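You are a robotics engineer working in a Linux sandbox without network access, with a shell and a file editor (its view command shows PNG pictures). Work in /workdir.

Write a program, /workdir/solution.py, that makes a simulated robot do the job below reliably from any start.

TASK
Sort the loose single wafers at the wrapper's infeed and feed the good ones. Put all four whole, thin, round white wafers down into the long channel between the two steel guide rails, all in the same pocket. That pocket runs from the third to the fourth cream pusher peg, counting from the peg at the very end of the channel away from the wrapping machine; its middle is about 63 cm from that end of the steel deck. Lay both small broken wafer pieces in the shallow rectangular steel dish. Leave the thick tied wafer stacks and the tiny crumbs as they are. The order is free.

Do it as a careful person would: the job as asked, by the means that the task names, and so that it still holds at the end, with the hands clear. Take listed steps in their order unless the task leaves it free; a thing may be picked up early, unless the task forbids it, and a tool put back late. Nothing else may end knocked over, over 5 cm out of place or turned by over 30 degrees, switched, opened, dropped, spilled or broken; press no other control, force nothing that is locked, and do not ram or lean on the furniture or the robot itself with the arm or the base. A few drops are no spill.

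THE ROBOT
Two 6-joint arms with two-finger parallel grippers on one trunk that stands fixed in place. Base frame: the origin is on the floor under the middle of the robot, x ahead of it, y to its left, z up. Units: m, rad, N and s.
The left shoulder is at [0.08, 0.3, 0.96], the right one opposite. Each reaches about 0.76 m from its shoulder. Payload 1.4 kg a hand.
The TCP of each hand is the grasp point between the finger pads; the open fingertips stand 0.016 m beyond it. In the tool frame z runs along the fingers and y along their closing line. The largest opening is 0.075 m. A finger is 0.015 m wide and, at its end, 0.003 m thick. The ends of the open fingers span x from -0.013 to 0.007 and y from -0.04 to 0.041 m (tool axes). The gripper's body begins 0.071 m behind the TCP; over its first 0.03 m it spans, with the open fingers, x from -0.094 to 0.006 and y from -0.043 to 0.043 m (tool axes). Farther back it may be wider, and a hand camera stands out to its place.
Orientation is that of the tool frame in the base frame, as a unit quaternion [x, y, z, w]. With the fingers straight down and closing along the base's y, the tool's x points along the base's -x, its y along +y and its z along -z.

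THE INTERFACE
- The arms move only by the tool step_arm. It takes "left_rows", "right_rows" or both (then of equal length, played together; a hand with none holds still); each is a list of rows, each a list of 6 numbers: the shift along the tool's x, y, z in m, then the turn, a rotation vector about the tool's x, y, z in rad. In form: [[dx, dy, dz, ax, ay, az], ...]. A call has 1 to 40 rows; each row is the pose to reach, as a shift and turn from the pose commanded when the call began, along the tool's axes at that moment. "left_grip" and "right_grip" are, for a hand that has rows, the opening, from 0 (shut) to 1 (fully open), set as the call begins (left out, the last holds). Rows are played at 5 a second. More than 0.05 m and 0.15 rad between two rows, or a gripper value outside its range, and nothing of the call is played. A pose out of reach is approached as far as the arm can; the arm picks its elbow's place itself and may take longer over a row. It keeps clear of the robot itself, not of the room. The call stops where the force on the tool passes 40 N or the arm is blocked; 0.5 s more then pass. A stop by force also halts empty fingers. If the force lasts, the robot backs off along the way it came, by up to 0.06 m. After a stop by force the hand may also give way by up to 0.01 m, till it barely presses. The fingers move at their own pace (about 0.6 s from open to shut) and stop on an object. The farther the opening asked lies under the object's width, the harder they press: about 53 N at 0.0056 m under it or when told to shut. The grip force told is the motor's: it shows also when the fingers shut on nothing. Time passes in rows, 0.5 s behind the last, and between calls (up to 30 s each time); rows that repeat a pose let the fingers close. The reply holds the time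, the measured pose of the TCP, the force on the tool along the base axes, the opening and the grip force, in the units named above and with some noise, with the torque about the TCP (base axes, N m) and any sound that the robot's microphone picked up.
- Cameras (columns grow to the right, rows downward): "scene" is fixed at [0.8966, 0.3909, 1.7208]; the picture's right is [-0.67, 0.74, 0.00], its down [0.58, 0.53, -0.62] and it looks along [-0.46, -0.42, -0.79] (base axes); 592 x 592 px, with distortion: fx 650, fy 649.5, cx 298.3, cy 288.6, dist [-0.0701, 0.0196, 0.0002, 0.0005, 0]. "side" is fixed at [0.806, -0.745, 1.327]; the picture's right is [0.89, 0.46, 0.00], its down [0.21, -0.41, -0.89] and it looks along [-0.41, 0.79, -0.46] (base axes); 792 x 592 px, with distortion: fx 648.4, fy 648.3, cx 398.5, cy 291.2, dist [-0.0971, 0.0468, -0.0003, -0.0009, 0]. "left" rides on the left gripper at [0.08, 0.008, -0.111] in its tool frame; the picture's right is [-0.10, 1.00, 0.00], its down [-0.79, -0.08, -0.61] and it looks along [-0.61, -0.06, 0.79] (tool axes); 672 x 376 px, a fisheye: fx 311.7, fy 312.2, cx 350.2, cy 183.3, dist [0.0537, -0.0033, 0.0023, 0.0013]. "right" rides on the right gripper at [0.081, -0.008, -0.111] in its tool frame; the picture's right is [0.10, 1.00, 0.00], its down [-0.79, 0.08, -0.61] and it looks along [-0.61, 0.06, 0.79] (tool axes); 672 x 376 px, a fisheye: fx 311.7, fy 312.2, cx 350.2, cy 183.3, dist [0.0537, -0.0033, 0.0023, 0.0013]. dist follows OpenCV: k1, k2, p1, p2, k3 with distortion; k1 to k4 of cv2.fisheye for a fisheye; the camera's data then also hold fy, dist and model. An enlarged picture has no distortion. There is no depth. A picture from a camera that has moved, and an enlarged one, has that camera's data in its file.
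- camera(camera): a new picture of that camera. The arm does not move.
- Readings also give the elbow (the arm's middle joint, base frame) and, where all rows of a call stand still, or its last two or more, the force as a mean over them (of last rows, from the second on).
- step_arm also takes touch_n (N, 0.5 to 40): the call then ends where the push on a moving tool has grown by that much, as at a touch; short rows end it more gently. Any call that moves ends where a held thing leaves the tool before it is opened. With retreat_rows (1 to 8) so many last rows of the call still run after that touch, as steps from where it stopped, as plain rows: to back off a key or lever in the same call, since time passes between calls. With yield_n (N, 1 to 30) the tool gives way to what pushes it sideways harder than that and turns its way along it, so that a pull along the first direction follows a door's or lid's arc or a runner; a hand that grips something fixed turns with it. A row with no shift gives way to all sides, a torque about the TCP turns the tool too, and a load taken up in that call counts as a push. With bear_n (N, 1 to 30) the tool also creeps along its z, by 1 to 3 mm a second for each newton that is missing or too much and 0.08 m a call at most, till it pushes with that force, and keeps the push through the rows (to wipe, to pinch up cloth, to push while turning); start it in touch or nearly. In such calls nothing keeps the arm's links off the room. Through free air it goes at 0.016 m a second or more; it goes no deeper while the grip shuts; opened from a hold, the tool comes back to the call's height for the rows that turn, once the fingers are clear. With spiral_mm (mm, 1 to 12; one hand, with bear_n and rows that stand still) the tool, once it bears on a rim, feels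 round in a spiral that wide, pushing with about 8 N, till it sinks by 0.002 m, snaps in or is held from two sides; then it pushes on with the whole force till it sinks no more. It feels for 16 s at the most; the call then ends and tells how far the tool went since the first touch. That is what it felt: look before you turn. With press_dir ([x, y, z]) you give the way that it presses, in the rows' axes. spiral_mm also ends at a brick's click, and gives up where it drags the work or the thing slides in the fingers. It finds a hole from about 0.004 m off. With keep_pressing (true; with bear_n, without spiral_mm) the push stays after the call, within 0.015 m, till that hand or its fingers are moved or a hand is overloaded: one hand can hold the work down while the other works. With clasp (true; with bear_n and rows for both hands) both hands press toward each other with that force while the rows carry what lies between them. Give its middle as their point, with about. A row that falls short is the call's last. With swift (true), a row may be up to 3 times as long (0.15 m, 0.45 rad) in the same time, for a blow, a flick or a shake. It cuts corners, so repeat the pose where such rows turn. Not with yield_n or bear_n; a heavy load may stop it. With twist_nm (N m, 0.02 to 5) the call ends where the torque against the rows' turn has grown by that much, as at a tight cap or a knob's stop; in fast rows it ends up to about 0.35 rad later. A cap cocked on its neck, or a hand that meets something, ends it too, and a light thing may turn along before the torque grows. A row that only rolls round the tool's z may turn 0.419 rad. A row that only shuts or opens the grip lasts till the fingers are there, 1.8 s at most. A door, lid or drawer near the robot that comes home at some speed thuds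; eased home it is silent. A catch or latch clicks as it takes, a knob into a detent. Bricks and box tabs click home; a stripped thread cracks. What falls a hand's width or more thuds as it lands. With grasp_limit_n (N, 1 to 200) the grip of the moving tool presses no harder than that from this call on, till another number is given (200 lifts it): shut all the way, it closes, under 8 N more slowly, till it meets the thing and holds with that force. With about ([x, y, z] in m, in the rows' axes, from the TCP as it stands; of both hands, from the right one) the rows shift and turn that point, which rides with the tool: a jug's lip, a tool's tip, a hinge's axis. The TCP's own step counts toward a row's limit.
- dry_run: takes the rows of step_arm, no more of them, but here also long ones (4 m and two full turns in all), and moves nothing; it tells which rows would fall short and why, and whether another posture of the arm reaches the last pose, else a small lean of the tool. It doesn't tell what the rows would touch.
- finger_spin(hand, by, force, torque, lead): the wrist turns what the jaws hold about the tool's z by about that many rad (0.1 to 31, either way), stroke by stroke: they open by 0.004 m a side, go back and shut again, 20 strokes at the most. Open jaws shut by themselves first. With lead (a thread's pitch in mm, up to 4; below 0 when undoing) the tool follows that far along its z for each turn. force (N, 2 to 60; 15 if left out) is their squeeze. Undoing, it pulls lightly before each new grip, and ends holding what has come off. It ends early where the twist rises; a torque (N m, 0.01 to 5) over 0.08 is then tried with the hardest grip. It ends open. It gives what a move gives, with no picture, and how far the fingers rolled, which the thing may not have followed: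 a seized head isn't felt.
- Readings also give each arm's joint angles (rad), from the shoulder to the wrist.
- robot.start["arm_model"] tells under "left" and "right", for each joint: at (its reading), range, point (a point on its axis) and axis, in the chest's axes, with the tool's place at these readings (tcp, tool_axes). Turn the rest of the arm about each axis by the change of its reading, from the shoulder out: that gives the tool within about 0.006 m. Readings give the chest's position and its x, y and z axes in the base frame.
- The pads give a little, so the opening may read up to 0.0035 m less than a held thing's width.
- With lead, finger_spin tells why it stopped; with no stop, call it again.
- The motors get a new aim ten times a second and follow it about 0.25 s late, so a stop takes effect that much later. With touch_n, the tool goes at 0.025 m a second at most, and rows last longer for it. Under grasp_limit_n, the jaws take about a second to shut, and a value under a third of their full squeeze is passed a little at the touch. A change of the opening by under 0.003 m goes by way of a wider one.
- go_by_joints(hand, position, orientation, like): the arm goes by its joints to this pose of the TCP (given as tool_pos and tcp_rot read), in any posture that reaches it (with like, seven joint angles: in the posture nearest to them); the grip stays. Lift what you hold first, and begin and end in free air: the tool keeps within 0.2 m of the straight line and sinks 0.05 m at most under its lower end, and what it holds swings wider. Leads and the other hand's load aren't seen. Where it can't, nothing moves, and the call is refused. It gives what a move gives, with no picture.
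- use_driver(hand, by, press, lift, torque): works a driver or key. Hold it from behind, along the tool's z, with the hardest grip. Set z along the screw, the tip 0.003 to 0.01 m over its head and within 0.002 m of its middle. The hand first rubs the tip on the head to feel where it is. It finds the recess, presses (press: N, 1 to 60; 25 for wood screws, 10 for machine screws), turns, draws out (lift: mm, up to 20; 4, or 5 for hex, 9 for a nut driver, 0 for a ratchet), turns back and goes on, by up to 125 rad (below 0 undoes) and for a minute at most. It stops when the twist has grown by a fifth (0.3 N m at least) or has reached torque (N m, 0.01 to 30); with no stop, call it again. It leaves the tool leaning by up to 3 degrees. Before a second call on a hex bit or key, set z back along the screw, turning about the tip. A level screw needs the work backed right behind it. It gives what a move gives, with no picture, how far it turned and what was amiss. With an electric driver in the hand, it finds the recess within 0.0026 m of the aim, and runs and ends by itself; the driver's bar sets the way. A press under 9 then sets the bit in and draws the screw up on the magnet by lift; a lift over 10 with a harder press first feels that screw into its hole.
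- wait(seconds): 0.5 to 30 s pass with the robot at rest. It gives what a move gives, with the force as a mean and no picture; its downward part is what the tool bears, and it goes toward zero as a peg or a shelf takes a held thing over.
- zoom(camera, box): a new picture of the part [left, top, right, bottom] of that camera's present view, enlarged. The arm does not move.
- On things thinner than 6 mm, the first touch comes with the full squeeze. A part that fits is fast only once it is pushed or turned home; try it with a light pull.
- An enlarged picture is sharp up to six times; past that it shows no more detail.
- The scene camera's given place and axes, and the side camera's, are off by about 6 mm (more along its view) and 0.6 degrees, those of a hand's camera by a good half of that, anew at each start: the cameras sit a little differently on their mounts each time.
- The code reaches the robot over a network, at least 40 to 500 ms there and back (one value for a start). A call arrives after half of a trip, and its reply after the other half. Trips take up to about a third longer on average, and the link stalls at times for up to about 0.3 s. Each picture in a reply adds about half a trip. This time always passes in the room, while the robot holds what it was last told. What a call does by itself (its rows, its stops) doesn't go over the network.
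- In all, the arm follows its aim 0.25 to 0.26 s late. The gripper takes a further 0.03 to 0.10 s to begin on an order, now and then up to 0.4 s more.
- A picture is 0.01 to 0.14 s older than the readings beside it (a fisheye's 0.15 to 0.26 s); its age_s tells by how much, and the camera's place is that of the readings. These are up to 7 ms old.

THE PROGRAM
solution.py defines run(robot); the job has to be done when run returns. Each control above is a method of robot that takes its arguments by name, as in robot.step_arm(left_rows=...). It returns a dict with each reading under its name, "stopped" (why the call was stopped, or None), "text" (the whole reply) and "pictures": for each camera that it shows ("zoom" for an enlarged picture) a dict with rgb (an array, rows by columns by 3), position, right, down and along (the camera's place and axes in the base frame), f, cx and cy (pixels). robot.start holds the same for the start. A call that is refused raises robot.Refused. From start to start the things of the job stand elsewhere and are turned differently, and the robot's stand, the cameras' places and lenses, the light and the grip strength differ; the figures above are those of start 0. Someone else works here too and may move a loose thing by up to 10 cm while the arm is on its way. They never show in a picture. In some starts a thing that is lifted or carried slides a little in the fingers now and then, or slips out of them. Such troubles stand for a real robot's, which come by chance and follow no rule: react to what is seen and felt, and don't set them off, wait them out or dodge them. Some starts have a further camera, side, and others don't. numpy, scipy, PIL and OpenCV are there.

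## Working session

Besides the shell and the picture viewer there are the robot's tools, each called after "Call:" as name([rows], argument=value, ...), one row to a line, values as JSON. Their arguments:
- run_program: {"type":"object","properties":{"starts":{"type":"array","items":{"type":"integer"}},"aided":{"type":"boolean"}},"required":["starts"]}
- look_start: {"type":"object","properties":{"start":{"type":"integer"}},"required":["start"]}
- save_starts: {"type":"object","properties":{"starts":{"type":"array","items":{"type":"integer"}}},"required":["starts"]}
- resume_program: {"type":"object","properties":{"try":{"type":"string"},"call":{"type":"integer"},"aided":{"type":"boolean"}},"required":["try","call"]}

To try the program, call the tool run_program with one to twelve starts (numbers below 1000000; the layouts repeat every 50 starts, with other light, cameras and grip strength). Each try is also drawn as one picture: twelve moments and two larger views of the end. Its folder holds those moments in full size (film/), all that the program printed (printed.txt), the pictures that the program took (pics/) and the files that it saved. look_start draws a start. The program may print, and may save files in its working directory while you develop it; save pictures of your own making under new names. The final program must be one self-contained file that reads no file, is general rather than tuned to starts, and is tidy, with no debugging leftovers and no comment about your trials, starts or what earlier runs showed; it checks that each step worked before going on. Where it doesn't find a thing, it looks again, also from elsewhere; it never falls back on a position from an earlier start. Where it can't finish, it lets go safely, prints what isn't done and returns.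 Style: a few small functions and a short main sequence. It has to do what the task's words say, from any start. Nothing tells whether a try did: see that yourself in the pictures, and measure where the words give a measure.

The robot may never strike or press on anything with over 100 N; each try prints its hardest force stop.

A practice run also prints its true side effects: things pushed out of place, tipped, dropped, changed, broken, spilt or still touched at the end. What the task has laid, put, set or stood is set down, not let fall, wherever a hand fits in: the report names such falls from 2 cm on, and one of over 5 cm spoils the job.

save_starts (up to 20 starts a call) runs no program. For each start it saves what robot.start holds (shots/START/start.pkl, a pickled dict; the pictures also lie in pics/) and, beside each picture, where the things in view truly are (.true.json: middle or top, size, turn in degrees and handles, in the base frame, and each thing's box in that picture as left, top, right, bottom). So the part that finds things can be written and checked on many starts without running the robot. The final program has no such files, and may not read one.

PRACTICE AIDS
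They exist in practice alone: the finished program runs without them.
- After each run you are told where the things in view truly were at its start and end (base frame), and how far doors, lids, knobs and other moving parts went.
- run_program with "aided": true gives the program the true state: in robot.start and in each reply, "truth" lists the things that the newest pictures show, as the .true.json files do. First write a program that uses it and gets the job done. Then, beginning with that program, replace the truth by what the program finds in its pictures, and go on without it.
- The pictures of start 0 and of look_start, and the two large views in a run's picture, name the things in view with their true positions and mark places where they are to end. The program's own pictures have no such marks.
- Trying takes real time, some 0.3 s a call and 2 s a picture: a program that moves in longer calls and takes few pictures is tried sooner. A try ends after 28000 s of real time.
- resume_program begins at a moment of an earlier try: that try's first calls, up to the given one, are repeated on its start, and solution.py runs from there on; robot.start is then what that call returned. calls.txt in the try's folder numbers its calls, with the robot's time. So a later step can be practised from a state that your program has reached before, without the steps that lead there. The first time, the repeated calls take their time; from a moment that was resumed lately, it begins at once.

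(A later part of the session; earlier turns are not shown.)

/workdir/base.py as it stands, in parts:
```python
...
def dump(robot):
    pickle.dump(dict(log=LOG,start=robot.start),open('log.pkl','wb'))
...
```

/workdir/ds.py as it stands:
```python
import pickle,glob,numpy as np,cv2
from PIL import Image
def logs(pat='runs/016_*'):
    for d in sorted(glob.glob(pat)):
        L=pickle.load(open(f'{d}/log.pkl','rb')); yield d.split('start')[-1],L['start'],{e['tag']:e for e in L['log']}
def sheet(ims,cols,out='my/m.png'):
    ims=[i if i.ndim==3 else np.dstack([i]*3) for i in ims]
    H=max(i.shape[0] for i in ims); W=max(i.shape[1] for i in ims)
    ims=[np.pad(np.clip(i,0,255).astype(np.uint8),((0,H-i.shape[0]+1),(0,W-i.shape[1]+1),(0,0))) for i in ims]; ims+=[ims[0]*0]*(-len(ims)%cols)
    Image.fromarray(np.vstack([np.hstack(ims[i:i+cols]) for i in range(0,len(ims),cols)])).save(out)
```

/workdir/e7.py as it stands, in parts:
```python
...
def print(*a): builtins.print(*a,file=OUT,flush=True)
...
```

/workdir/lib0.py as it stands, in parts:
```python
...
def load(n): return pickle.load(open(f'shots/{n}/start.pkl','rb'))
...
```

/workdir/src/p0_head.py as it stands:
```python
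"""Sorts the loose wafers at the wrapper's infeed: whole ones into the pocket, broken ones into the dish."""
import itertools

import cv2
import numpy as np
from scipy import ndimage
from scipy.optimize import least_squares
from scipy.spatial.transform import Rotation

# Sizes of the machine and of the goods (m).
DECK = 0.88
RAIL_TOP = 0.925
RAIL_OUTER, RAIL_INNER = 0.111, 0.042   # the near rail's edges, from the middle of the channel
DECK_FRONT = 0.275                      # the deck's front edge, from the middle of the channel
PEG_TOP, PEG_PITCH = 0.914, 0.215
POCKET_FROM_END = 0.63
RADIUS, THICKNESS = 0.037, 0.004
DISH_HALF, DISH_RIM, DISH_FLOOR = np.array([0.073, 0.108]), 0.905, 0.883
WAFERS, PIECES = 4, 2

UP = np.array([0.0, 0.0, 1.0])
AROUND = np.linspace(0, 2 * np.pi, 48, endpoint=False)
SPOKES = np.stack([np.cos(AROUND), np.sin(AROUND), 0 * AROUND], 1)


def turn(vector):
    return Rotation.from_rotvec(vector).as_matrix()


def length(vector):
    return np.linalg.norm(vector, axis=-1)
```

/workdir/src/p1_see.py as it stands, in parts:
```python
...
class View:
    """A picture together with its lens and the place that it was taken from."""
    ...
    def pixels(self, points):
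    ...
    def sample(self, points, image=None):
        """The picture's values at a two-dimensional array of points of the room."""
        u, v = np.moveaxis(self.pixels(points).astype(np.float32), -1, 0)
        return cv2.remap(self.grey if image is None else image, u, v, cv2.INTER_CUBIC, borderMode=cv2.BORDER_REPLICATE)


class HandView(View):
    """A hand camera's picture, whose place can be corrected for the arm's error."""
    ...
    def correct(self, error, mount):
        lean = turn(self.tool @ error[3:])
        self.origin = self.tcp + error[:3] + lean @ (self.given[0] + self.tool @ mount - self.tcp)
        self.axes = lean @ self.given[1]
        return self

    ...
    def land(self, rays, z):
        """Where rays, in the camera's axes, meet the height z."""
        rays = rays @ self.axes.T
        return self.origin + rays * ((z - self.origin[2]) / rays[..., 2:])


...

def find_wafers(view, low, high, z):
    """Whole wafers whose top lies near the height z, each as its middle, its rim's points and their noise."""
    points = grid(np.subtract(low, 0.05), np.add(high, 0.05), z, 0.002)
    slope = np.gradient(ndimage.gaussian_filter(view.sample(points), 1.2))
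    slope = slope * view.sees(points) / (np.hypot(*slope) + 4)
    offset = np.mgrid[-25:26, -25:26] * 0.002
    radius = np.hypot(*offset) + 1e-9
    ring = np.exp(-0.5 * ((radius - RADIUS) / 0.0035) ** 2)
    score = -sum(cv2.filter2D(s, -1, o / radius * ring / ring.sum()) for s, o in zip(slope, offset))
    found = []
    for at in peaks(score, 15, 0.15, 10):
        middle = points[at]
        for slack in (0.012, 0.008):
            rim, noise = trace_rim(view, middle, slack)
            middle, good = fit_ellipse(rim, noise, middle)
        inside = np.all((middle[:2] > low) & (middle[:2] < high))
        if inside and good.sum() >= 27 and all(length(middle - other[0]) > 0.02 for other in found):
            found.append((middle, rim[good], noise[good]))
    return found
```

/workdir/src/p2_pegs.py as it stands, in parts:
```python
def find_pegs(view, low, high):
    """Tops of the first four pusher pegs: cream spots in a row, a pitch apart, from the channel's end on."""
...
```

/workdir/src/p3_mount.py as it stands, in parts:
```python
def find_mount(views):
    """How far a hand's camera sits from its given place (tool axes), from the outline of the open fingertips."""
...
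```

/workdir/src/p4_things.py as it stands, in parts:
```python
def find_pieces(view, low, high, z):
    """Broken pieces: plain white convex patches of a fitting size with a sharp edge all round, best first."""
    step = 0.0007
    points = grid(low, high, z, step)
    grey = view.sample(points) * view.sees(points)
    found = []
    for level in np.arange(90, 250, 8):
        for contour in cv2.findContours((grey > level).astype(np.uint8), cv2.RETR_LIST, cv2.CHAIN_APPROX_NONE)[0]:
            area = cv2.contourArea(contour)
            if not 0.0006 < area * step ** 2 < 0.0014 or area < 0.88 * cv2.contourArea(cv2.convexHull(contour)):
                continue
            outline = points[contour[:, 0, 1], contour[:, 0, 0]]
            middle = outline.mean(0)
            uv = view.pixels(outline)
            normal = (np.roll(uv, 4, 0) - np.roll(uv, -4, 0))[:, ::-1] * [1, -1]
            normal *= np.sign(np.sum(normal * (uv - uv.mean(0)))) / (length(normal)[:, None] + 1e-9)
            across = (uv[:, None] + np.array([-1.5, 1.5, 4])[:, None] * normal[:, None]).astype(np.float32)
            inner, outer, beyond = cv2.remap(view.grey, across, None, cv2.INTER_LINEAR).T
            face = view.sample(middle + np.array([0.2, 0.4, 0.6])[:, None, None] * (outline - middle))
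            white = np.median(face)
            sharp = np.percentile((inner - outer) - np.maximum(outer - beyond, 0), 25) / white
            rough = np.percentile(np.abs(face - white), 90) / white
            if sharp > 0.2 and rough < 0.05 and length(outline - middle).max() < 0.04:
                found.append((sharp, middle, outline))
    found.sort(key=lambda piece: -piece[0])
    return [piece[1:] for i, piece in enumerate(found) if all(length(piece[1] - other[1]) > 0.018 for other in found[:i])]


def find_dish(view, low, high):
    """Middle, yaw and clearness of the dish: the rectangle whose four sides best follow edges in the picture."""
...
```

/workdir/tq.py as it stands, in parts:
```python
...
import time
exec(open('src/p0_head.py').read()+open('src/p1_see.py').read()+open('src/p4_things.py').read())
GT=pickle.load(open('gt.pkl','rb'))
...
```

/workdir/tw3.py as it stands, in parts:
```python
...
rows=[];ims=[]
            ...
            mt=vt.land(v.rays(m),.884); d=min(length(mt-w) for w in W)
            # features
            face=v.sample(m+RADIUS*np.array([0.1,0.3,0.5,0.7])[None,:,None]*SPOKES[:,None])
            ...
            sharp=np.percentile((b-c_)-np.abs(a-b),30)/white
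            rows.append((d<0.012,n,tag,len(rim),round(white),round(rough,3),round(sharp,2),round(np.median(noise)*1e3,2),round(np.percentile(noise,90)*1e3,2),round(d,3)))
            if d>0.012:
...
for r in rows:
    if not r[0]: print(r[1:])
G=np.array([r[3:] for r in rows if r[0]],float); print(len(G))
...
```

```bash
cd /workdir; python3 - <<'EOF'
s=open('src/p1_see.py').read()
a=s.index('def find_wafers')
s=s[:a]+'''def crispness(view, outline, middle):
    """How sharp a white patch's edge is and how uneven its face; glare and mirror images are soft or blotchy."""
    uv, apart = view.pixels(outline), len(outline) // 50 + 1
    normal = (np.roll(uv, apart, 0) - np.roll(uv, -apart, 0))[:, ::-1] * [1, -1]
    normal *= np.sign(np.sum(normal * (uv - uv.mean(0)))) / (length(normal)[:, None] + 1e-9)
    across = (uv[:, None] + np.array([-4, -1.5, 1.5, 4])[:, None] * normal[:, None]).astype(np.float32)
    deep, inner, outer, beyond = cv2.remap(view.grey, across, None, cv2.INTER_LINEAR).T
    face = view.sample(middle + np.array([0.2, 0.4, 0.6])[:, None, None] * (outline - middle))
    white = np.median(face) + 1e-6
    sharp = np.percentile(inner - outer - np.maximum(outer - beyond, 0) - np.maximum(deep - inner, 0), 30) / white
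    return sharp, np.percentile(np.abs(face - white), 90) / white


'''+s[a:]
open('src/p1_see.py','w').write(s)
t=open('tw3.py').read()
a=t.index("            # features"); b=t.index("            rows.append")
t=t[:a]+"            sharp,rough=crispness(v,rim,m); white=np.median(v.sample(m+RADIUS*.5*SPOKES[None])); uv=v.pixels(rim)\n"+t[b:]
t=t.replace("if not r[0]: print","if not r[0] and r[6]>.1 and r[5]<.12: print")
open('tw3.py','w').write(t)
EOF
python3 tw3.py | sed 's/np.float[0-9]*//g'; cat tq.py
```

```text
('107', 'lC', 31, 91, (0.054), (0.31), (1.05), (1.28), (0.081))
('107', 'lw1', 35, 221, (0.052), (0.12), (1.62), (2.3), (0.145))
('24', 'rw1', 35, 240, (0.018), (0.16), (2.1), (2.99), (0.076))
('24', 'rw2', 32, 232, (0.011), (0.26), (1.9), (2.74), (0.073))
('24', 'rw2', 28, 218, (0.015), (0.28), (0.87), (1.13), (0.013))
('24', 'rw2', 29, 227, (0.016), (0.16), (0.84), (1.05), (0.014))
('24', 'rw2', 32, 228, (0.008), (0.34), (0.96), (1.73), (0.017))
('24', 'rw3', 42, 240, (0.008), (0.19), (1.73), (2.49), (0.17))
('24', 'rw3', 28, 226, (0.016), (0.31), (0.81), (1.03), (0.012))
('70', 'lC', 28, 102, (0.054), (0.19), (1.13), (1.39), (0.087))
('70', 'lw2', 28, 149, (0.104), (0.14), (1.25), (1.95), (0.192))
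427
0 [2.7e+01 1.8e+02 2.0e-03 1.0e-01 5.6e-01 6.5e-01 0.0e+00]
1 [2.80e+01 1.85e+02 2.00e-03 1.73e-01 5.60e-01 6.70e-01 0.00e+00]
5 [3.30e+01 1.96e+02 2.00e-03 2.50e-01 5.70e-01 7.30e-01 0.00e+00]
50 [4.80e+01 2.35e+02 1.20e-02 4.20e-01 7.40e-01 9.30e-01 1.00e-03]
95 [4.800e+01 2.550e+02 4.800e-02 5.400e-01 1.307e+00 1.847e+00 3.000e-03]
99 [4.800e+01 2.550e+02 8.500e-02 5.600e-01 1.572e+00 2.385e+00 7.000e-03]
100 [4.80e+01 2.55e+02 1.61e-01 5.90e-01 2.11e+00 3.34e+00 1.20e-02]
from ds import *
import time
exec(open('src/p0_head.py').read()+open('src/p1_see.py').read()+open('src/p4_things.py').read())
GT=pickle.load(open('gt.pkl','rb'))
def gtview(n,e):
    v=View(e['pic']); v.origin,Q=GT[n,e['tag']]; v.axes=Q@v.axes; return v
good=[];bad=[];miss={}
for n,s,E in logs():
    pk=np.array([t for t in s['truth'] if t['name']=='tail feed pocket'][0]['top'])
    P=[np.array(t['centre']) for t in s['truth'] if t['name']=='broken wafer']
    d=[t for t in s['truth'] if t['name']=='wafer dish'][0]
    o=[]
    for tag in ('rA','rC','lA','lB','lw0','lw1','lw2','scene','side'):
        v=gtview(n,E[tag]) if tag in E else View(s['pictures'][tag])
        F=find_pieces(v,(pk[0]-0.29,pk[1]-0.45),(pk[0]-0.1,pk[1]+0.6),.884); hit=0
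        for f in F:
            if min(length(f[1]-p) for p in P)<0.025: good.append((f[0],f[3],f[4],f[5]*1e6,tag)); hit+=f[0]>0.05
            else: bad.append((round(f[0],2),round(f[3],2),int(f[4]),int(f[5]*1e6),n,tag,(f[1]-pk)[:2].round(2).tolist()))
        miss[tag]=miss.get(tag,0)+2-hit
        if tag in('lA','lB','scene','side'):
            t=time.time(); m,yaw,sc=find_dish(v,(pk[0]-0.27,pk[1]+0.1),(pk[0]-0.15,pk[1]+0.6)); t=time.time()-t
            o.append(f"{tag} {((m-d['top'])[:2]*1e3).round()} {(np.degrees(yaw)-d['yaw'])%180-90:.0f} {sc:.2f}")
    print(n,' | '.join(o),round(t,2))
print(miss)
for tag in miss:
    g=np.array([x[:4] for x in good if x[4]==tag]); print(tag,np.percentile(g,[0,10,50,100],axis=0).T.round(2).tolist())
for b in sorted(bad)[::-1][:14]: print(*b)
```

```bash
cd /workdir; python3 - <<'EOF'
s=open('src/p1_see.py').read()
s=s.replace('''        inside = np.all((middle[:2] > low) & (middle[:2] < high))
        if inside and good.sum() >= 27 and all(length(middle - other[0]) > 0.02 for other in found):
            found.append((middle, rim[good], noise[good]))
    return found
''','''        rim, noise = rim[good], noise[good]
        if len(rim) < 27 or np.percentile(noise, 90) > 0.0019 or np.any((middle[:2] < low) | (middle[:2] > high)):
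            continue
        sharp, rough = crispness(view, rim, middle)
        if sharp > 0.2 and rough < 0.09 and all(length(middle - other[0]) > 0.04 for other in found):
            found.append((middle, rim, noise))
    return found
''')
s=s.replace("    white = np.median(face) + 1e-6\n","    white = max(np.median(face), 140)\n")
open('src/p1_see.py','w').write(s)
s=open('src/p4_things.py').read()
a=s.index("            uv = view.pixels(outline)"); b=s.index("            if sharp > 0.2")
s=s[:a]+"            sharp, rough = crispness(view, outline, middle)\n"+s[b:]
open('src/p4_things.py','w').write(s)
EOF
cat > tq.py <<'EOF'
from ds import *
exec(open('src/p0_head.py').read()+open('src/p1_see.py').read()+open('src/p4_things.py').read())
GT=pickle.load(open('gt.pkl','rb'))
def gtview(n,e):
    v=View(e['pic']); v.origin,Q=GT[n,e['tag']]; v.axes=Q@v.axes; return v
good=[];bad=[];miss={};O=[]
for n,s,E in logs():
    pk=np.array([t for t in s['truth'] if t['name']=='tail feed pocket'][0]['top'])
    P=[np.array(t['centre']) for t in s['truth'] if t['name']=='broken wafer']
    for tag in ('rA','rC','lA','lB','lw0','lw1','lw2','scene','side'):
        v=gtview(n,E[tag]) if tag in E else View(s['pictures'][tag])
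        F=find_pieces(v,(pk[0]-0.29,pk[1]-0.45),(pk[0]-0.1,pk[1]+0.6),.884); hit=0
        for f in F:
            c=crispness(v,f[1],f[0])
            if min(length(f[0]-p) for p in P)<0.025:
                good.append((*c,tag)); hit+=1
                if tag=='lw1': O.append(f)
            else: bad.append((round(float(c[0]),2),round(float(c[1]),3),n,tag,(f[0]-pk)[:2].round(2).tolist()))
        miss[tag]=miss.get(tag,0)+2-hit
print(miss)
for tag in miss:
    g=np.array([x[:2] for x in good if x[2]==tag]); print(tag,np.percentile(g,[0,10,50,100],axis=0).T.round(2).tolist())
for b in sorted(bad)[::-1][:14]: print(*b)
pickle.dump(O,open('outl.pkl','wb'))
EOF
python3 tq.py; python3 ts.py
```

```text
{'rA': 14, 'rC': 4, 'lA': 4, 'lB': 0, 'lw0': 0, 'lw1': 5, 'lw2': 13, 'scene': 10, 'side': 1}
rA [[0.27, 0.3, 0.44, 0.57], [0.0, 0.01, 0.01, 0.01]]
rC [[0.31, 0.33, 0.53, 0.66], [0.0, 0.01, 0.01, 0.03]]
lA [[0.31, 0.39, 0.51, 0.57], [0.0, 0.0, 0.01, 0.01]]
lB [[0.35, 0.41, 0.52, 0.61], [0.0, 0.0, 0.01, 0.01]]
lw0 [[0.35, 0.37, 0.44, 0.59], [0.0, 0.0, 0.01, 0.02]]
lw1 [[0.23, 0.27, 0.39, 0.51], [0.0, 0.0, 0.01, 0.04]]
lw2 [[0.38, 0.38, 0.41, 0.6], [0.0, 0.0, 0.01, 0.04]]
scene [[0.3, 0.35, 0.49, 0.61], [0.01, 0.01, 0.02, 0.03]]
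side [[0.37, 0.41, 0.57, 0.68], [0.01, 0.01, 0.02, 0.05]]
0.59 0.05 70 side [-0.2, 0.21]
0.49 0.01 105 scene [-0.21, 0.08]
0.4 0.025 105 scene [-0.2, 0.17]
0.32 0.012 70 lw1 [-0.14, 0.3]
0.21 0.003 70 scene [-0.16, 0.2]
102 end 0.568 pocket err [ 3.5 -8.5] wafers rel [[-7, 11], [-4, 11], [-3, 11], [-6, 11]] rA [-8 12  1] [ 0.  -0.5 -0.9]
     3 rw0 [-6 12  0] [-0.2 -0.5 -0.8] | 4 rw2 [-5 11  0] [ 0.2 -0.4 -0.8] | 3 rw3 [-3 10 -1] [ 0.1 -0.7 -0.8] | 4 lA [-1 15  1] [-0.1  0.2 -0.7] | 3 lw0 [-1 11  1] [ 0.3 -0.1 -0.8] | 4 lw2 [-3 11  1] [ 0.2 -0.1 -0.7]
105 end 0.581 pocket err [ 4.4 -4.7] wafers rel [[-5, 9], [-6, 9], [-8, 9], [-3, 9]] rA [-5  7 -2] [ 0.7  0.3 -0.4]
     4 rw0 [-6 11  0] [-0.1  0.3 -0.8] | 4 rw2 [-5  9  0] [ 0.1  0.2 -0.8] | 3 rw3 [-4  9  0] [ 0.2  0.1 -0.7] | 4 lA [-3 12 -2] [-0.2 -0.4 -1. ] | 3 lw0 [ 0  8 -1] [ 0.  -0.5 -1. ] | 4 lw2 [-1  9 -1] [ 0.  -0.3 -1.1]
107 end 0.561 pocket err [ 2.9 -1.6] wafers rel [[-4, -3], [-4, -3], [-4, -3], [-4, -3]] rA [-6 -1  0] [-0.3 -0.3 -0.2]
     2 rw0 [-4 -2  1] [-0.3 -0.4 -0.2] | 4 rw2 [-4 -3  0] [-0.1 -0.5 -0.1] | 3 rw3 [-5 -3  0] [-0.1 -0.8  0.1] | 4 lA [-8 -3 -3] [-0.2 -1.   0.2] | 3 lw0 [-7 -4  1] [ 0.2 -1.   0.3] | 4 lw2 [-6 -3  0] [ 0.3 -1.   0.4]
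24 NO PEGS 3
29 end 0.568 pocket err [ 4.4 -5.8] wafers rel [[-4, 7], [-2, 8], [-3, 7], [-2, 8]] rA [-6  9  1] [ 0.1 -0.5 -0.6]
     2 rw0 [-4  9  0] [-0.3 -0.2 -0.7] | 4 rw2 [-2  8  0] [ 0.  -0.4 -0.6] | 3 rw3 [-2  7  0] [ 0.1 -0.5 -0.4] | 4 lA [-4  9 -2] [ 0.1 -1.  -0.4] | 3 lw0 [-1  5 -1] [ 0.1 -1.1 -0.6] | 4 lw2 [-2  7  0] [ 0.3 -0.8 -0.3]
58 end 0.593 pocket err [ 7.  -5.9] wafers rel [[-4, 7], [-5, 7], [-2, 8], [-3, 8]] rA [-9  7  0] [ 0.2 -0.9 -0.5]
     3 rw0 [-5  9  1] [-0.3 -0.4 -0.7] | 3 rw2 [-4  8  0] [ 0.1 -0.4 -0.4] | 3 rw3 [-5  8  2] [-0.2  0.2 -0.8] | 4 lA [-1  9 -4] [-0.4 -0.5 -0.7] | 3 lw0 [ 0  5 -1] [ 0.1 -0.7 -0.8] | 3 lw2 [-1  6 -1] [-0.  -0.2 -0.7]
60 end 0.593 pocket err [ 7.9 -2.1] wafers rel [[-8, 1], [-8, 0], [-8, 1], [-8, 0]] rA [-10   2   4] [-0.5  0.4 -0.5]
     4 rw0 [-10   0   1] [-0.2  0.  -0.4] | 4 rw2 [-8  1  0] [-0.  -0.  -0.3] | 3 rw3 [-8  1  0] [-0.1 -0.  -0.2] | 4 lA [-8  1 -2] [-0.2 -0.3 -0.2] | 3 lw0 [-6 -2  0] [ 0.2 -0.5 -0.3] | 4 lw2 [-7 -1 -1] [ 0.1 -0.2 -0.1]
64 end 0.557 pocket err [ 3.7 -2.2] wafers rel [[-5, -2], [-5, -1], [-5, -1], [-5, -1]] rA [-7  0  0] [-0.2 -0.3 -0.2]
     4 rw0 [-6  0  1] [-0.3 -0.1 -0.2] | 4 rw2 [-6 -2  1] [0.2 0.  0. ] | 3 rw3 [-6 -1  0] [-0.1 -0.2 -0. ] | 4 lA [-8 -1 -3] [-0.1 -1.  -0.1] | 3 lw0 [-5 -4  0] [ 0.2 -0.9 -0. ] | 4 lw2 [-6 -1  0] [ 0.1 -0.7  0.1]
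70 end 0.559 pocket err [-0.4 -1.8] wafers rel [[2, 3], [2, 3], [2, 3], [2, 3]] rA [-4  2 -1] [ 0.1 -1.1  0.1]
     3 rw0 [2 4 1] [-0.4 -0.6 -0. ] | 4 rw2 [ 2  3 -1] [-0.  -0.6  0.1] | 2 rw3 [ 2  2 -1] [-0.2 -0.7  0. ] | 4 lA [ 0  2 -3] [-0.2 -0.7  0.1] | 3 lw0 [0 1 0] [ 0.1 -0.9  0. ] | 4 lw2 [ 2  1 -1] [ 0.2 -0.7  0.2]
73 end 0.577 pocket err [ 3.9 -4.1] wafers rel [[-4, 4], [-5, 4], [-4, 4], [-6, 3]] rA [-7  4  1] [-0.1 -0.1 -0.4]
     4 rw0 [-6  5  1] [-0.3 -0.  -0.5] | 3 rw2 [-5  4  0] [ 0.  -0.2 -0.4] | 3 rw3 [-4  4  0] [-0.  -0.1 -0.4] | 4 lA [-2  4 -4] [-0.3 -0.3 -0.6] | 3 lw0 [-2  1 -1] [ 0.1 -0.1 -0.5] | 4 lw2 [-2  2 -2] [ 0.  -0.3 -0.4]
```

```bash
cd /workdir; cat > src/p5_fit.py <<'EOF'
def fit_error(arm, view, wafers, known=(), pegs=None):
    """Adjusts the arm's error until the wafers' rims are level circles of the right size at their known places
    and the pegs, given as (view, tops), stand a pitch apart along y. Returns the corrected wafers and pegs."""
    rims = [(view.rays(rim), 2 * noise, middle[2]) for middle, rim, noise in wafers]
    peg_rays = pegs[0].rays(pegs[1][1:]) if pegs else None

    def tops(error):
        return pegs[0].correct(error, arm.mount).land(peg_rays, PEG_TOP)

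    def misfit(values):
        error, middles = values[:6], values[6:].reshape(-1, 2)
        view.correct(error, arm.mount)
        terms = [(error - arm.prior) / arm.doubt]
        for (rays, noise, z), middle in zip(rims, middles):
            terms.append((length(view.land(rays, z)[:, :2] - middle) - RADIUS) / noise)
        for index, place in known:
            off = (middles[index] - place[:2]) / 0.0012
            terms.append(off * np.sqrt(4 * np.log1p(off @ off / 4) / (off @ off + 1e-9)))
        if pegs:
            row = tops(error)[:, :2] - np.outer(range(3), [0, PEG_PITCH])
            terms.append((row - row.mean(0)).ravel() / 0.001)
        return np.concatenate(terms)

    values = least_squares(misfit, np.concatenate([arm.error] + [wafer[0][:2] for wafer in wafers]), x_scale=0.01).x
    arm.error = values[:6]
    view.correct(arm.error, arm.mount)
    middles = [np.append(middle, rim[2]) for middle, rim in zip(values[6:].reshape(-1, 2), rims)]
    return middles, tops(arm.error) if pegs else None


EOF
cat > src/p6_arm.py <<'EOF'
# ---------------------------------------------------------------- moving

def facing(yaw, tilt):
    """Tool axes with level jaws, the fingers leaning by tilt from straight down toward the heading yaw."""
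    return turn(yaw * UP) @ turn([0, -tilt, 0]) @ np.diag([-1.0, 1.0, -1.0])


def heading(yaw):
    return np.array([np.cos(yaw), np.sin(yaw), 0.0])


class Arm:
    """An arm, steered by the lower corner of its fingertips. Its readings are off by an error (a shift in the
    base's axes and a turn in the tool's), which is learnt from its pictures."""

    def __init__(self, robot, side):
        self.robot, self.side = robot, side
        self.shoulder = np.array([0.06, 0.3 if side == "left" else -0.3, 0.96])
        self.error, self.prior, self.doubt = np.zeros(6), np.zeros(6), FIRST_DOUBT
        self.mount, self.open_views = np.zeros(3), []
        self.read(robot.start)
        self.home = self.tip

    def read(self, reply):
        self.read_tcp = np.array(reply[self.side + "_tool_pos"])
        self.read_tool = Rotation.from_quat(reply[self.side + "_tcp_rot"]).as_matrix()
        self.opening = reply[self.side + "_gripper_width"]

    @property
    def tool(self):
        return self.read_tool @ turn(self.error[3:])

    @property
    def tip(self):
        return self.read_tcp + self.error[:3] + self.tool @ TIP

    def bearing(self, place):
        return np.arctan2(*(place - self.shoulder)[1::-1])

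    def reaches(self, tip, tool):
        """Whether the pose leaves the elbow short of straight and the wrist short of its stop."""
        raw = tool @ turn(-self.error[3:])
        joint = tip - tool @ TIP - self.error[:3] - raw @ [0.0438, 0, 0.1665] - self.shoulder
        link = np.arctan2(raw[2, 2], raw[:, 2] @ heading(np.arctan2(joint[1], joint[0])))
        out, up = length(joint[:2]) - 0.02 - 0.074 * np.cos(link), joint[2] - 0.074 * np.sin(link)
        span = np.hypot(out, up)
        return span < 0.509 and np.arctan2(up, out) - np.arccos((span ** 2 - 0.0062) / (0.504 * span)) - link < 1.72

    def least_tilt(self, tips, yaw, least):
        """The least tilt with which all these places are reached, or None."""
        tilts = np.arange(least, np.radians(76), np.radians(1))
        return next((tilt for tilt in tilts if all(self.reaches(tip, facing(yaw, tilt)) for tip in tips)), None)

    def step(self, shift, spin=np.zeros(3), pace=0.04, rest=2, **options):
        """Moves on from the last command by a shift and a turn in the base's axes."""
        way = np.concatenate([self.read_tool.T @ shift, self.read_tool.T @ spin])
        count = int(min(max(length(shift) / pace, length(spin) / 0.12), 39 - rest)) + 1
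        options[self.side + "_rows"] = [(way * min(1, (row + 1) / count)).tolist() for row in range(count + rest)]
        self.read(self.robot.step_arm(**options))

    def move(self, tip, tool, within=0.01, pace=0.04):
        """Goes to a pose, and makes up for what the soft joints fall short by."""
        for attempt in range(4):
            spin = Rotation.from_matrix(tool @ self.tool.T).as_rotvec()
            if length(tip - self.tip) < within and length(spin) < 5 * within:
                break
            self.step(tip - self.tip - (tool - self.tool) @ TIP, spin, pace)

    def visit(self, tip, yaw=0.0, least=np.radians(20)):
        tilt = self.least_tilt([tip], yaw, least)
        if tilt is not None:
            self.move(tip, facing(yaw, tilt))

    def touch_down(self, floor):
        """Sinks in small steps until the hand rests lightly on something at about the height floor."""
        for _ in range(12):
            before = self.tip[2]
            self.step(-0.003 * UP, rest=1)
            if self.tip[2] < floor - 0.004 or self.tip[2] < floor + 0.005 and before - self.tip[2] < 0.0012:
                break

    def grip(self, opening):
        self.step(np.zeros(3), rest=7, grasp_limit_n=GRIP_FORCE, **{self.side + "_grip": min(opening / OPEN, 1.0)})

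    def picture(self):
        picture = self.robot.camera(camera=self.side)["pictures"][self.side]
        view = HandView(picture, self.read_tcp, self.read_tool)
        if len(self.open_views) < 3 and self.opening > OPEN - 0.001:
            self.open_views.append(view)
            self.mount = find_mount(self.open_views)
        return view.correct(self.error, self.mount)


EOF
cat > src/p7_job.py <<'EOF'
# ---------------------------------------------------------------- keeping track

class Unfinished(Exception):
    """Something that the job needs cannot be found or done."""


class Table:
    """What is known of the infeed: the pocket, and the loose wafers, which also serve as landmarks."""

    def __init__(self, front):
        self.pocket, self.wafers = None, []
        self.low, self.high = (front + 0.03, -0.6), (front + 0.26, 0.65)

    def forget(self, place):
        self.wafers = [wafer for wafer in self.wafers if length(wafer - place) > 0.04]


def look(arm, table):
    """Takes a picture, corrects the arm by the wafers in it and notes where they lie. Returns it and them."""
    view = arm.picture()
    for lost in (True, False, False) if arm.doubt is FIRST_DOUBT else (False, False):
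        wafers = find_wafers(view, table.low, table.high, DECK + THICKNESS)
        known = [(index, place) for index, wafer in enumerate(wafers) for place in table.wafers
                 if not lost and length(place - wafer[0]) < 0.04]
        middles, _ = fit_error(arm, view, wafers, known)
    for middle in middles:
        if all(length(middle - place) > 0.005 for place in table.wafers):
            table.forget(middle)
            table.wafers.append(middle)
    if len(middles) > 1:
        arm.doubt = LATER_DOUBT
    arm.prior = arm.error
    return view, middles


def nearest(places, place, within):
    return min((each for each in places if length(each - place) < within), key=lambda each: length(each - place), default=None)


def find_pocket(arm):
    """Surveys the wafers and the row of pegs, from one place after another."""
    for y in (-0.25, -0.2, -0.3, -0.15, -0.35):
        table = Table(arm.home[0])
        arm.visit(np.array([arm.home[0] + 0.02, y + 0.05, 1.07]))
        view, wafers = look(arm, table)
        if len(wafers) < 2:
            continue
        arm.visit(np.array([arm.home[0] + 0.12, y - 0.05, 1.12]), least=np.radians(30))
        far, row = arm.picture(), np.median(wafers, 0)[0]
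        pegs = find_pegs(far, (row + 0.08, -0.9), (row + 0.32, 0.3))
        if pegs is None:
            continue
        arm.prior, arm.doubt = np.zeros(6), FIRST_DOUBT
        wafers = find_wafers(view, table.low, table.high, DECK + THICKNESS)
        table.wafers, pegs = fit_error(arm, view, wafers, pegs=(far, pegs))
        arm.prior, arm.doubt = arm.error, LATER_DOUBT
        x, y, _ = pegs.mean(0)
        table.pocket = np.array([x, y + PEG_PITCH / 2, DECK])
        table.low, table.high = (x - DECK_FRONT - 0.01, -0.6), (x - RAIL_OUTER, 0.65)
        return table
    raise Unfinished("the pocket was not found")


def park(arm):
    arm.step(max(1.0 - arm.tip[2], 0) * UP)
    arm.visit(np.append(arm.home[:2], 1.04))


# ---------------------------------------------------------------- the broken pieces

def survey_pieces(arm, table):
    """The pieces that lie outside the dish, and the dish's middle and yaw, looked for from several places."""
    for y in (0.12, 0.28, 0.2, 0.36, 0.04):
        arm.visit(np.array([table.pocket[0] - 0.33, y, 1.06]))
        view, _ = look(arm, table)
        if y == 0.12:
            continue
        dish, yaw, clear = find_dish(view, (table.pocket[0] - 0.27, table.pocket[1] + 0.1), (table.pocket[0] - 0.15, 0.6))
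        pieces = [middle for middle, _ in find_pieces(view, table.low, table.high, DECK + THICKNESS)]
        if clear > 0.45 and len(pieces) >= PIECES:
            return pieces[:PIECES], dish, yaw
    raise Unfinished("the broken pieces or the dish were not found")


def plan_pinch(outline, yaws, natural):
    """Yaw, place and width at which the fingertips get two opposite and nearly parallel edges of a piece."""
    middle, stations, plans = outline.mean(0), np.arange(-0.022, 0.0221, 0.001), []
    for yaw in yaws:
        along, across, _ = ((outline - middle) @ turn(yaw * UP)).T
        under = np.abs(along - stations[:, None]) < 0.003
        left, right = np.where(under, across, -1).max(1), np.where(under, across, 1).min(1)
        slope = np.abs(np.gradient(ndimage.gaussian_filter1d([left, right], 1), 0.001, axis=1)).max(0)
        cost = ndimage.uniform_filter1d(slope + (left < right), 7) + 15 * np.abs(stations) + 0.15 * abs(yaw - natural)
        best = cost.argmin()
        place = middle + turn(yaw * UP) @ [stations[best], (left[best] + right[best]) / 2, 0]
        plans.append((cost[best], yaw, place, 2 * np.abs(across - (left[best] + right[best]) / 2)[np.abs(along - stations[best]) < 0.015].max()))
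    return min(plans, key=lambda plan: plan[0])[1:]


def see_piece(arm, table, place, within):
    view, _ = look(arm, table)
    pieces = find_pieces(view, place[:2] - within - 0.04, place[:2] + within + 0.04, DECK + THICKNESS)
    return next((outline for middle, outline in pieces if length(middle - place) < within), None)


def pick_piece(arm, table, place):
    """Pinches the piece that lies near the place. Returns the tilt of the hand, or None."""
    natural = arm.bearing(place) / 2
    arm.visit(place - 0.02 * heading(natural) + 0.05 * UP, natural, np.radians(25))
    outline = see_piece(arm, table, place, 0.025)
    if outline is None:
        return None
    tilts = {yaw: arm.least_tilt([place, place + 0.05 * UP], yaw, np.radians(15)) for yaw in natural + np.radians(range(-50, 51, 4))}
    yaws = [yaw for yaw, tilt in tilts.items() if tilt is not None and tilt < np.radians(42)]
    yaw, place, width = plan_pinch(outline, yaws, natural)
    tool = facing(yaw, tilts[yaw])
    arm.move(place + 0.04 * UP, tool)
    arm.grip(width + 0.018)
    for height in (0.012, None):
        if height:
            arm.move(place + height * UP, tool, 0.0015)
        else:
            arm.touch_down(DECK)
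        outline = see_piece(arm, table, outline.mean(0), 0.015)
        if outline is None:
            return None
        _, place, _ = plan_pinch(outline, [yaw], yaw)
        arm.move(np.append(place[:2] - 0.002 * heading(yaw)[:2], arm.tip[2]), tool, 0.0012, 0.005)
    arm.grip(0)
    arm.step(0.045 * UP, pace=0.015)
    return tilts[yaw] if arm.opening > 0.012 else None


def lay_piece(arm, spot, tilt):
    tool = facing(arm.bearing(spot) / 2, tilt)
    arm.move(np.append(spot[:2], DISH_RIM + 0.02), tool, 0.004, 0.025)
    arm.move(np.append(spot[:2], DISH_FLOOR + 0.01), tool, 0.003, 0.01)
    arm.touch_down(DISH_FLOOR)
    arm.grip(arm.opening + 0.014)
    arm.step(0.06 * UP, pace=0.015)
    arm.grip(OPEN)


def clear_pieces(arm, table):
    pieces, dish, yaw = survey_pieces(arm, table)
    for place, side in zip(sorted(pieces, key=lambda place: -place[1]), (1, -1)):
        tilt = pick_piece(arm, table, place)
        if tilt is None:
            arm.grip(OPEN)
            arm.step(0.05 * UP)
            continue
        lay_piece(arm, dish + side * 0.035 * heading(yaw + np.pi / 2), tilt)
    park(arm)


# ---------------------------------------------------------------- the whole wafers

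def pick_wafer(arm, table, place):
    """Slides the open fingertips along the deck to the wafer's widest part and grips it. Returns the tilt, or None."""
    yaw = arm.bearing(place) / 2
    ahead = heading(yaw)
    tilt = arm.least_tilt([place, place + 0.03 * UP], yaw, np.radians(25))
    tool = facing(yaw, tilt)
    for short, height, within in ((0.03, 0.04, 0.01), (0.022, 0.008, 0.002)):
        arm.move(place - short * ahead + height * UP, tool, within)
        seen = nearest(look(arm, table)[1], place, 0.012)
        if seen is None:
            table.forget(place)
            return None
        place = seen
    arm.move(place - 0.022 * ahead + 0.004 * UP, tool, 0.002)
    arm.touch_down(DECK)
    for short in (0.011, 0.0, 0.0):
        table.forget(place)
        place = nearest(look(arm, table)[1], place, 0.02)
        if place is None:
            return None
        arm.move(np.append((place - (short + 0.001) * ahead)[:2], arm.tip[2]), tool, 0.001, 0.004)
    table.forget(place)
    arm.grip(0)
    arm.step(0.025 * UP, pace=0.01)
    return tilt if holds_wafer(arm) else None


def holds_wafer(arm):
    return 0.066 < arm.opening < OPEN - 0.0006


def plan_release(arm, table):
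    """The pose in which the arm gets the fingertips deepest into the pocket, past the near rail's edge and with
    the camera clear of the deck. Returns the fingertips' place, the yaw and the tilt."""
    spot = table.pocket + [0, 0.04 * np.sign(arm.shoulder[1]), 0]
    plans = []
    for yaw, tilt in itertools.product(np.radians(range(-24, 25, 3)), np.radians(range(40, 72))):
        edge = RAIL_TOP - (RAIL_INNER - 0.039 * abs(np.sin(yaw))) / np.cos(yaw) / np.tan(tilt)
        camera = DECK + 0.026 + 0.076 * np.sin(tilt) - 0.142 * np.cos(tilt)
        tip = np.append(spot[:2], max(DECK, edge, camera))
        if arm.reaches(tip, facing(yaw, tilt)):
            plans.append((tip[2] + 0.005 * abs(yaw) + 0.001 * tilt, tip, yaw, tilt))
    return min(plans, key=lambda plan: plan[0])[1:] if plans else (UP * 9, 0, 0)


def lay_wafer(arm, table, picked, count):
    tip, yaw, tilt = plan_release(arm, table)
    tip = tip + [OFFSETS[count], 0, 0]
    over = np.append(tip[:2], RAIL_TOP + 0.03)
    before = over - [RAIL_OUTER + RADIUS + 0.015, 0, 0]
    steep = arm.least_tilt([over], yaw, max(tilt, picked + np.radians(20)))
    arm.move(np.append(before[:2], DECK + 0.03), facing(yaw, picked + np.radians(10)), pace=0.025)
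    arm.move(before, facing(yaw, steep), pace=0.025)
    arm.move(over, facing(yaw, steep), 0.003, 0.025)
    note("over")
    tilt = max(tilt, picked + np.radians(10))
    tip[2] = max(tip[2], DECK + count * THICKNESS + RADIUS * np.sin(tilt - picked))
    arm.move(tip + 0.008 * UP, facing(yaw, tilt), 0.002, 0.01)
    arm.touch_down(tip[2])
    note("down")
    arm.grip(OPEN)
    note("open")
    arm.move(over - [0.02, 0, 0], facing(yaw, steep), pace=0.01)
    arm.move(before + 0.02 * UP, facing(yaw, steep))
    note("away")


def feed_wafers(arms, table):
    arm = min(arms, key=lambda arm: plan_release(arm, table)[0][2] + 0.01 * length(table.pocket - arm.shoulder))
    spot, count = plan_release(arm, table)[0], 0
    for attempt in range(10):
        if count == WAFERS or not table.wafers:
            break
        picked = pick_wafer(arm, table, min(table.wafers, key=lambda place: abs(place[1] - spot[1])))
        if picked is None:
            arm.grip(OPEN)
            arm.step(0.04 * UP)
            continue
        lay_wafer(arm, table, picked, count)
        count += 1
    park(arm)


def run(robot):
    right, left = Arm(robot, "right"), Arm(robot, "left")
    for arm in (right, left):
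        arm.step(0.13 * UP, [0, -0.2, 0])
    table = find_pocket(right)
    park(right)
    clear_pieces(left, table)
    feed_wafers((right, left), table)
EOF
python3 - <<'EOF'
s=open('/workdir/src/p0_head.py').read()
s=s.replace('''
UP = np''','''
# The hand: its largest opening, its squeeze (N), and the lower corner of its fingertips in the tool's axes.
OPEN, GRIP_FORCE, TIP = 0.075, 25, np.array([0.007, 0.0, 0.016])
# How far an arm's error (m, rad) may lie from zero at first, and later from what it was at the last look.
FIRST_DOUBT = np.array([0.008] * 3 + [0.06] * 3)
LATER_DOUBT = np.array([0.003, 0.003, 0.004] + [0.012] * 3)

UP = np''',1)
open('/workdir/src/p0_head.py','w').write(s)
EOF
cat > dbg.py <<'EOF'


# ======== practice wrapper
import pickle, sys, traceback, builtins, time
OFFSETS = [0, 0, 0, 0]
_OUT = open("out.txt", "w"); _LOG = []; _S = {}
def P(*a): builtins.print(*a, file=_OUT, flush=True)
def _ang(R):
    a = Rotation.from_matrix(R @ np.diag([-1., 1, -1])).as_euler("ZXY", degrees=True); return "y%.1f t%.1f r%.1f" % (a[0], -a[2], a[1])
def _mm(v): return "[" + " ".join("%.1f" % (1e3 * x) for x in v) + "]"
def _where():
    f = sys._getframe(2); out = []
    while f and f.f_code.co_name != "run":
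        out.append("%s" % f.f_code.co_name); last = f; f = f.f_back
    return "<".join(out[:4])
def _truth(T, near=None):
    out = []
    for t in T or []:
        if t["name"] in ("single sago wafer", "broken wafer"):
            c = np.array(t["centre"])
            if near is None or length(c - near) < 0.06: out.append("%s%s t%s" % (t["name"][0], _mm(c if near is None else c - near), t.get("tilt")))
    return " ".join(out)
class _Proxy:
    def __init__(s, robot): s._r = robot; s.start = robot.start; s.Refused = robot.Refused; s.n = 0
    def __getattr__(s, name):
        def call(**kw):
            r = getattr(s._r, name)(**kw); s.n += 1; _S["last"] = r; _S["n"] = s.n
            if name in ("camera", "zoom"):
                a = _S.get("arms", {}).get(kw["camera"])
                e = dict(tag="%d" % s.n, where=_where(), cam=kw["camera"], pic=list(r["pictures"].values())[0], truth=r.get("truth"))
                if a: e.update(p=a.read_tcp, R=a.read_tool, error=a.error.copy(), mount=a.mount.copy(), w=a.opening)
                _LOG.append(e)
            return r
        return call
_init = Arm.__init__
def _i(self, robot, side): _init(self, robot, side); _S.setdefault("arms", {})[side] = self
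Arm.__init__ = _i
_step = Arm.step
def _s(self, shift, *a, **k):
    _step(self, shift, *a, **k); r = _S["last"]; _S["arm"] = self
    extra = [l for l in r["text"].split("\n") if any(w in l for w in ("sound", "hear", "reach", "thud"))]
    P("%3d %5.1f %s %-38s by%s tip%s %s w%.1f F%s %s %s %s" % (_S["n"], r["clock"], self.side[0], _where(), _mm(shift), _mm(self.tip), _ang(self.tool), 1e3 * self.opening,
      np.round(r[self.side + "_wrist_force"]).astype(int), _truth(r.get("truth"), self.tip), "STOP " + r["stopped"] if r["stopped"] else "", extra or ""))
Arm.step = _s
_look = look
def look(arm, table, *a, **k):
    t = time.time(); out = _look(arm, table, *a, **k)
    P("%3d LOOK %s %s err%s %s mount%s seen %s (%.1fs)" % (_S["n"], arm.side[0], _where(), _mm(arm.error[:3]), np.degrees(arm.error[3:]).round(1), _mm(arm.mount), " ".join(_mm(m[:2]) for m in out[1]), time.time() - t))
    return out
_fp = find_pocket
def find_pocket(arm):
    t = _fp(arm); P("POCKET", _mm(t.pocket), "wafers", " ".join(_mm(m[:2]) for m in t.wafers), "err", _mm(arm.error[:3]), np.degrees(arm.error[3:]).round(1)); return t
def note(tag):
    if tag in _S.get("shots", ()):
        a = _S["arm"]; v = View(_S["robot"].start["pictures"]["scene"]); u = v.pixels(a.tip)
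        _S["robot"].zoom(camera="scene", box=[float(np.clip(x, 0, 591)) for x in (u[0] - 70, u[1] - 70, u[0] + 70, u[1] + 70)]); _LOG[-1]["tag"] += tag
    P("NOTE", tag, _truth(_S["last"].get("truth")))
_run = run
def run(robot):
    _S["robot"] = p = _Proxy(robot); _S["shots"] = SHOTS
    T = robot.start.get("truth") or []
    P("TRUTH", _truth(T), [(t["name"], t.get("top"), t.get("yaw")) for t in T if t["name"] in ("tail feed pocket", "wafer dish")])
    try: _run(p)
    except Exception: P(traceback.format_exc()); builtins.print(traceback.format_exc()[-600:])
    pickle.dump(dict(log=_LOG, start=robot.start), open("log.pkl", "wb"))
SHOTS = ("down", "away")
EOF
cat > build.sh <<'EOF'
#!/bin/bash
cd /workdir; cat src/p*.py > final.py; cat final.py dbg.py $1 > solution.py; python3 -c "import ast;ast.parse(open('solution.py').read())"; wc -l final.py
EOF
chmod +x build.sh; ./build.sh; tail -c 300 src/p2_pegs.py | cat -A | tail -4
```

```text
644 final.py
    plain = (edges < 0.3 * np.median(edges[:90])) & view.sees(line)$
    return line[plain.argmax()]$
$
$
```

Call:
run_program(starts=[2,3], aided=true)

```text
start 2: the program ran to its end; ended at 203 s after 145 calls; force stops 0; side effects: none; picture: runs/017_start2/film.png
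truly, at the start (base frame, m): broken wafer middle [0.453, -0.006, 0.882], turned 90.0 degrees; wafer dish top [0.437, 0.212, 0.883], turned -93.0 degrees; broken wafer middle [0.452, 0.057, 0.882], turned 90.0 degrees; single sago wafer middle [0.465, -0.078, 0.882], turned 99.0 degrees; tail feed pocket top [0.65, -0.123, 0.88], turned 90.0 degrees; single sago wafer middle [0.455, -0.18, 0.882], turned 90.0 degrees; single sago wafer middle [0.455, -0.27, 0.882], turned 90.0 degrees; single sago wafer middle [0.468, -0.371, 0.882], turned -25.0 degrees; steel wafer dish middle [0.437, 0.212, 0.892], turned -93.0 degrees; medium tied wafer stack middle [0.45, 0.55, 0.917], turned 90.0 degrees; chain pusher middle [0.65, -0.23, 0.882], slid to -0.0 (shut -0.104, open 0.004); chain carrier middle [0.646, -0.327, 0.794], slid to 0.0 (shut -0.363, open 1.749); fanned tied wafer stack middle [0.65, 0.254, 0.916], turned 90.0 degrees; chain carrier middle [0.646, -0.23, 0.794], slid to 0.0 (shut -0.46, open 1.653); chain pusher middle [0.65, 0.2, 0.882], slid to -0.0 (shut -0.104, open 0.004); chain pusher middle [0.65, 0.415, 0.882], slid to -0.0 (shut -0.104, open 0.004)
truly, at the end (base frame, m): broken wafer middle [0.453, -0.006, 0.882], turned 90.0 degrees; wafer dish top [0.436, 0.216, 0.883], turned -93.0 degrees; broken wafer middle [0.452, 0.057, 0.882], turned 90.0 degrees; single sago wafer middle [0.465, -0.078, 0.882], turned 99.0 degrees; tail feed pocket top [0.65, -0.123, 0.88], turned 90.0 degrees; single sago wafer middle [0.455, -0.18, 0.882], turned 90.0 degrees; single sago wafer middle [0.455, -0.27, 0.882], turned 90.0 degrees; single sago wafer middle [0.468, -0.371, 0.882], turned -25.0 degrees; steel wafer dish middle [0.436, 0.216, 0.892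], turned -93.0 degrees; medium tied wafer stack middle [0.45, 0.55, 0.917], turned 90.0 degrees; fanned tied wafer stack middle [0.65, 0.254, 0.916], turned 90.0 degrees; chain pusher middle [0.65, -0.23, 0.882], slid to -0.0 (shut -0.104, open 0.004); chain pusher middle [0.65, 0.415, 0.882], slid to -0.0 (shut -0.104, open 0.004); chain pusher middle [0.65, 0.2, 0.882], slid to -0.0 (shut -0.104, open 0.004); long tied wafer stack middle [0.65, 0.467, 0.916], turned 90.0 degrees; chain pusher middle [0.65, -0.445, 0.882], slid to -0.0 (shut -0.104, open 0.004)
truly, parts that move: chain pusher slides from -104 (shut) to 4 (open) mm: -0 at the start, -0 to -0 on the way, -0 at the end; chain carrier slides from -363 (shut) to 1749 (open) mm: 0 at the start, 0 to 0 on the way, 0 at the end; chain carrier slides from -460 (shut) to 1653 (open) mm: 0 at the start, 0 to 0 on the way, 0 at the end; chain carrier slides from -890 (shut) to 1223 (open) mm: 0 at the start, 0 to 0 on the way, 0 at the end; chain carrier slides from -793 (shut) to 1320 (open) mm: 0 at the start, 0 to 0 on the way, 0 at the end; chain carrier slides from -675 (shut) to 1438 (open) mm: 0 at the start, 0 to 0 on the way, 0 at the end; chain carrier slides from -578 (shut) to 1534 (open) mm: 0 at the start, 0 to 0 on the way, 0 at the end; chain carrier slides from -244 (shut) to 1868 (open) mm: 0 at the start, 0 to 0 on the way, 0 at the end

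start 3: the program ran to its end; ended at 184 s after 117 calls; force stops 0; side effects: none; picture: runs/017_start3/film.png
truly, at the start (base frame, m): broken wafer middle [0.445, 0.062, 0.882], turned -41.0 degrees; wafer dish top [0.455, 0.294, 0.883], turned 90.0 degrees; broken wafer middle [0.461, 0.141, 0.882], turned -35.0 degrees; single sago wafer middle [0.455, -0.026, 0.882], turned 90.0 degrees; tail feed pocket top [0.65, -0.073, 0.88], turned 90.0 degrees; single sago wafer middle [0.455, -0.116, 0.882], turned 90.0 degrees; single sago wafer middle [0.455, -0.206, 0.882], turned 90.0 degrees; single sago wafer middle [0.446, -0.322, 0.882], turned -35.0 degrees; steel wafer dish middle [0.455, 0.294, 0.892], turned 90.0 degrees; medium tied wafer stack middle [0.45, 0.6, 0.917], turned 90.0 degrees; fanned tied wafer stack middle [0.65, 0.304, 0.916], turned 90.0 degrees; chain pusher middle [0.65, 0.25, 0.882], slid to -0.0 (shut -0.104, open 0.004); chain carrier middle [0.646, -0.277, 0.794], slid to 0.0 (shut -0.363, open 1.749); chain pusher middle [0.65, -0.395, 0.882], slid to -0.0 (shut -0.104, open 0.004); chain pusher middle [0.65, -0.18, 0.882], slid to -0.0 (shut -0.104, open 0.004); chain carrier middle [0.646, -0.18, 0.794], slid to 0.0 (shut -0.46, open 1.653)
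truly, at the end (base frame, m): broken wafer middle [0.445, 0.062, 0.882], turned -41.0 degrees; wafer dish top [0.455, 0.294, 0.883], turned 90.0 degrees; broken wafer middle [0.461, 0.141, 0.882], turned -35.0 degrees; single sago wafer middle [0.455, -0.026, 0.882], turned 90.0 degrees; tail feed pocket top [0.65, -0.073, 0.88], turned 90.0 degrees; single sago wafer middle [0.455, -0.116, 0.882], turned 90.0 degrees; single sago wafer middle [0.455, -0.206, 0.882], turned 90.0 degrees; single sago wafer middle [0.446, -0.322, 0.882], turned -35.0 degrees; steel wafer dish middle [0.455, 0.294, 0.892], turned 90.0 degrees; medium tied wafer stack middle [0.45, 0.6, 0.917], turned 90.0 degrees; fanned tied wafer stack middle [0.65, 0.304, 0.916], turned 90.0 degrees; chain pusher middle [0.65, 0.25, 0.882], slid to -0.0 (shut -0.104, open 0.004); chain pusher middle [0.65, -0.395, 0.882], slid to -0.0 (shut -0.104, open 0.004); chain pusher middle [0.65, -0.18, 0.882], slid to -0.0 (shut -0.104, open 0.004); chain pusher middle [0.65, 0.465, 0.882], slid to -0.0 (shut -0.104, open 0.004); long tied wafer stack middle [0.65, 0.517, 0.916], turned 90.0 degrees
truly, parts that move: chain pusher slides from -104 (shut) to 4 (open) mm: -0 at the start, -0 to -0 on the way, -0 at the end; chain carrier slides from -363 (shut) to 1749 (open) mm: 0 at the start, 0 to 0 on the way, 0 at the end; chain carrier slides from -460 (shut) to 1653 (open) mm: 0 at the start, 0 to 0 on the way, 0 at the end; sliding guide rail slides from 0 (shut) to 30 (open) mm: 0 at the start, 0 to 0 on the way, 0 at the end; chain carrier slides from -578 (shut) to 1534 (open) mm: 0 at the start, 0 to 0 on the way, 0 at the end
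```

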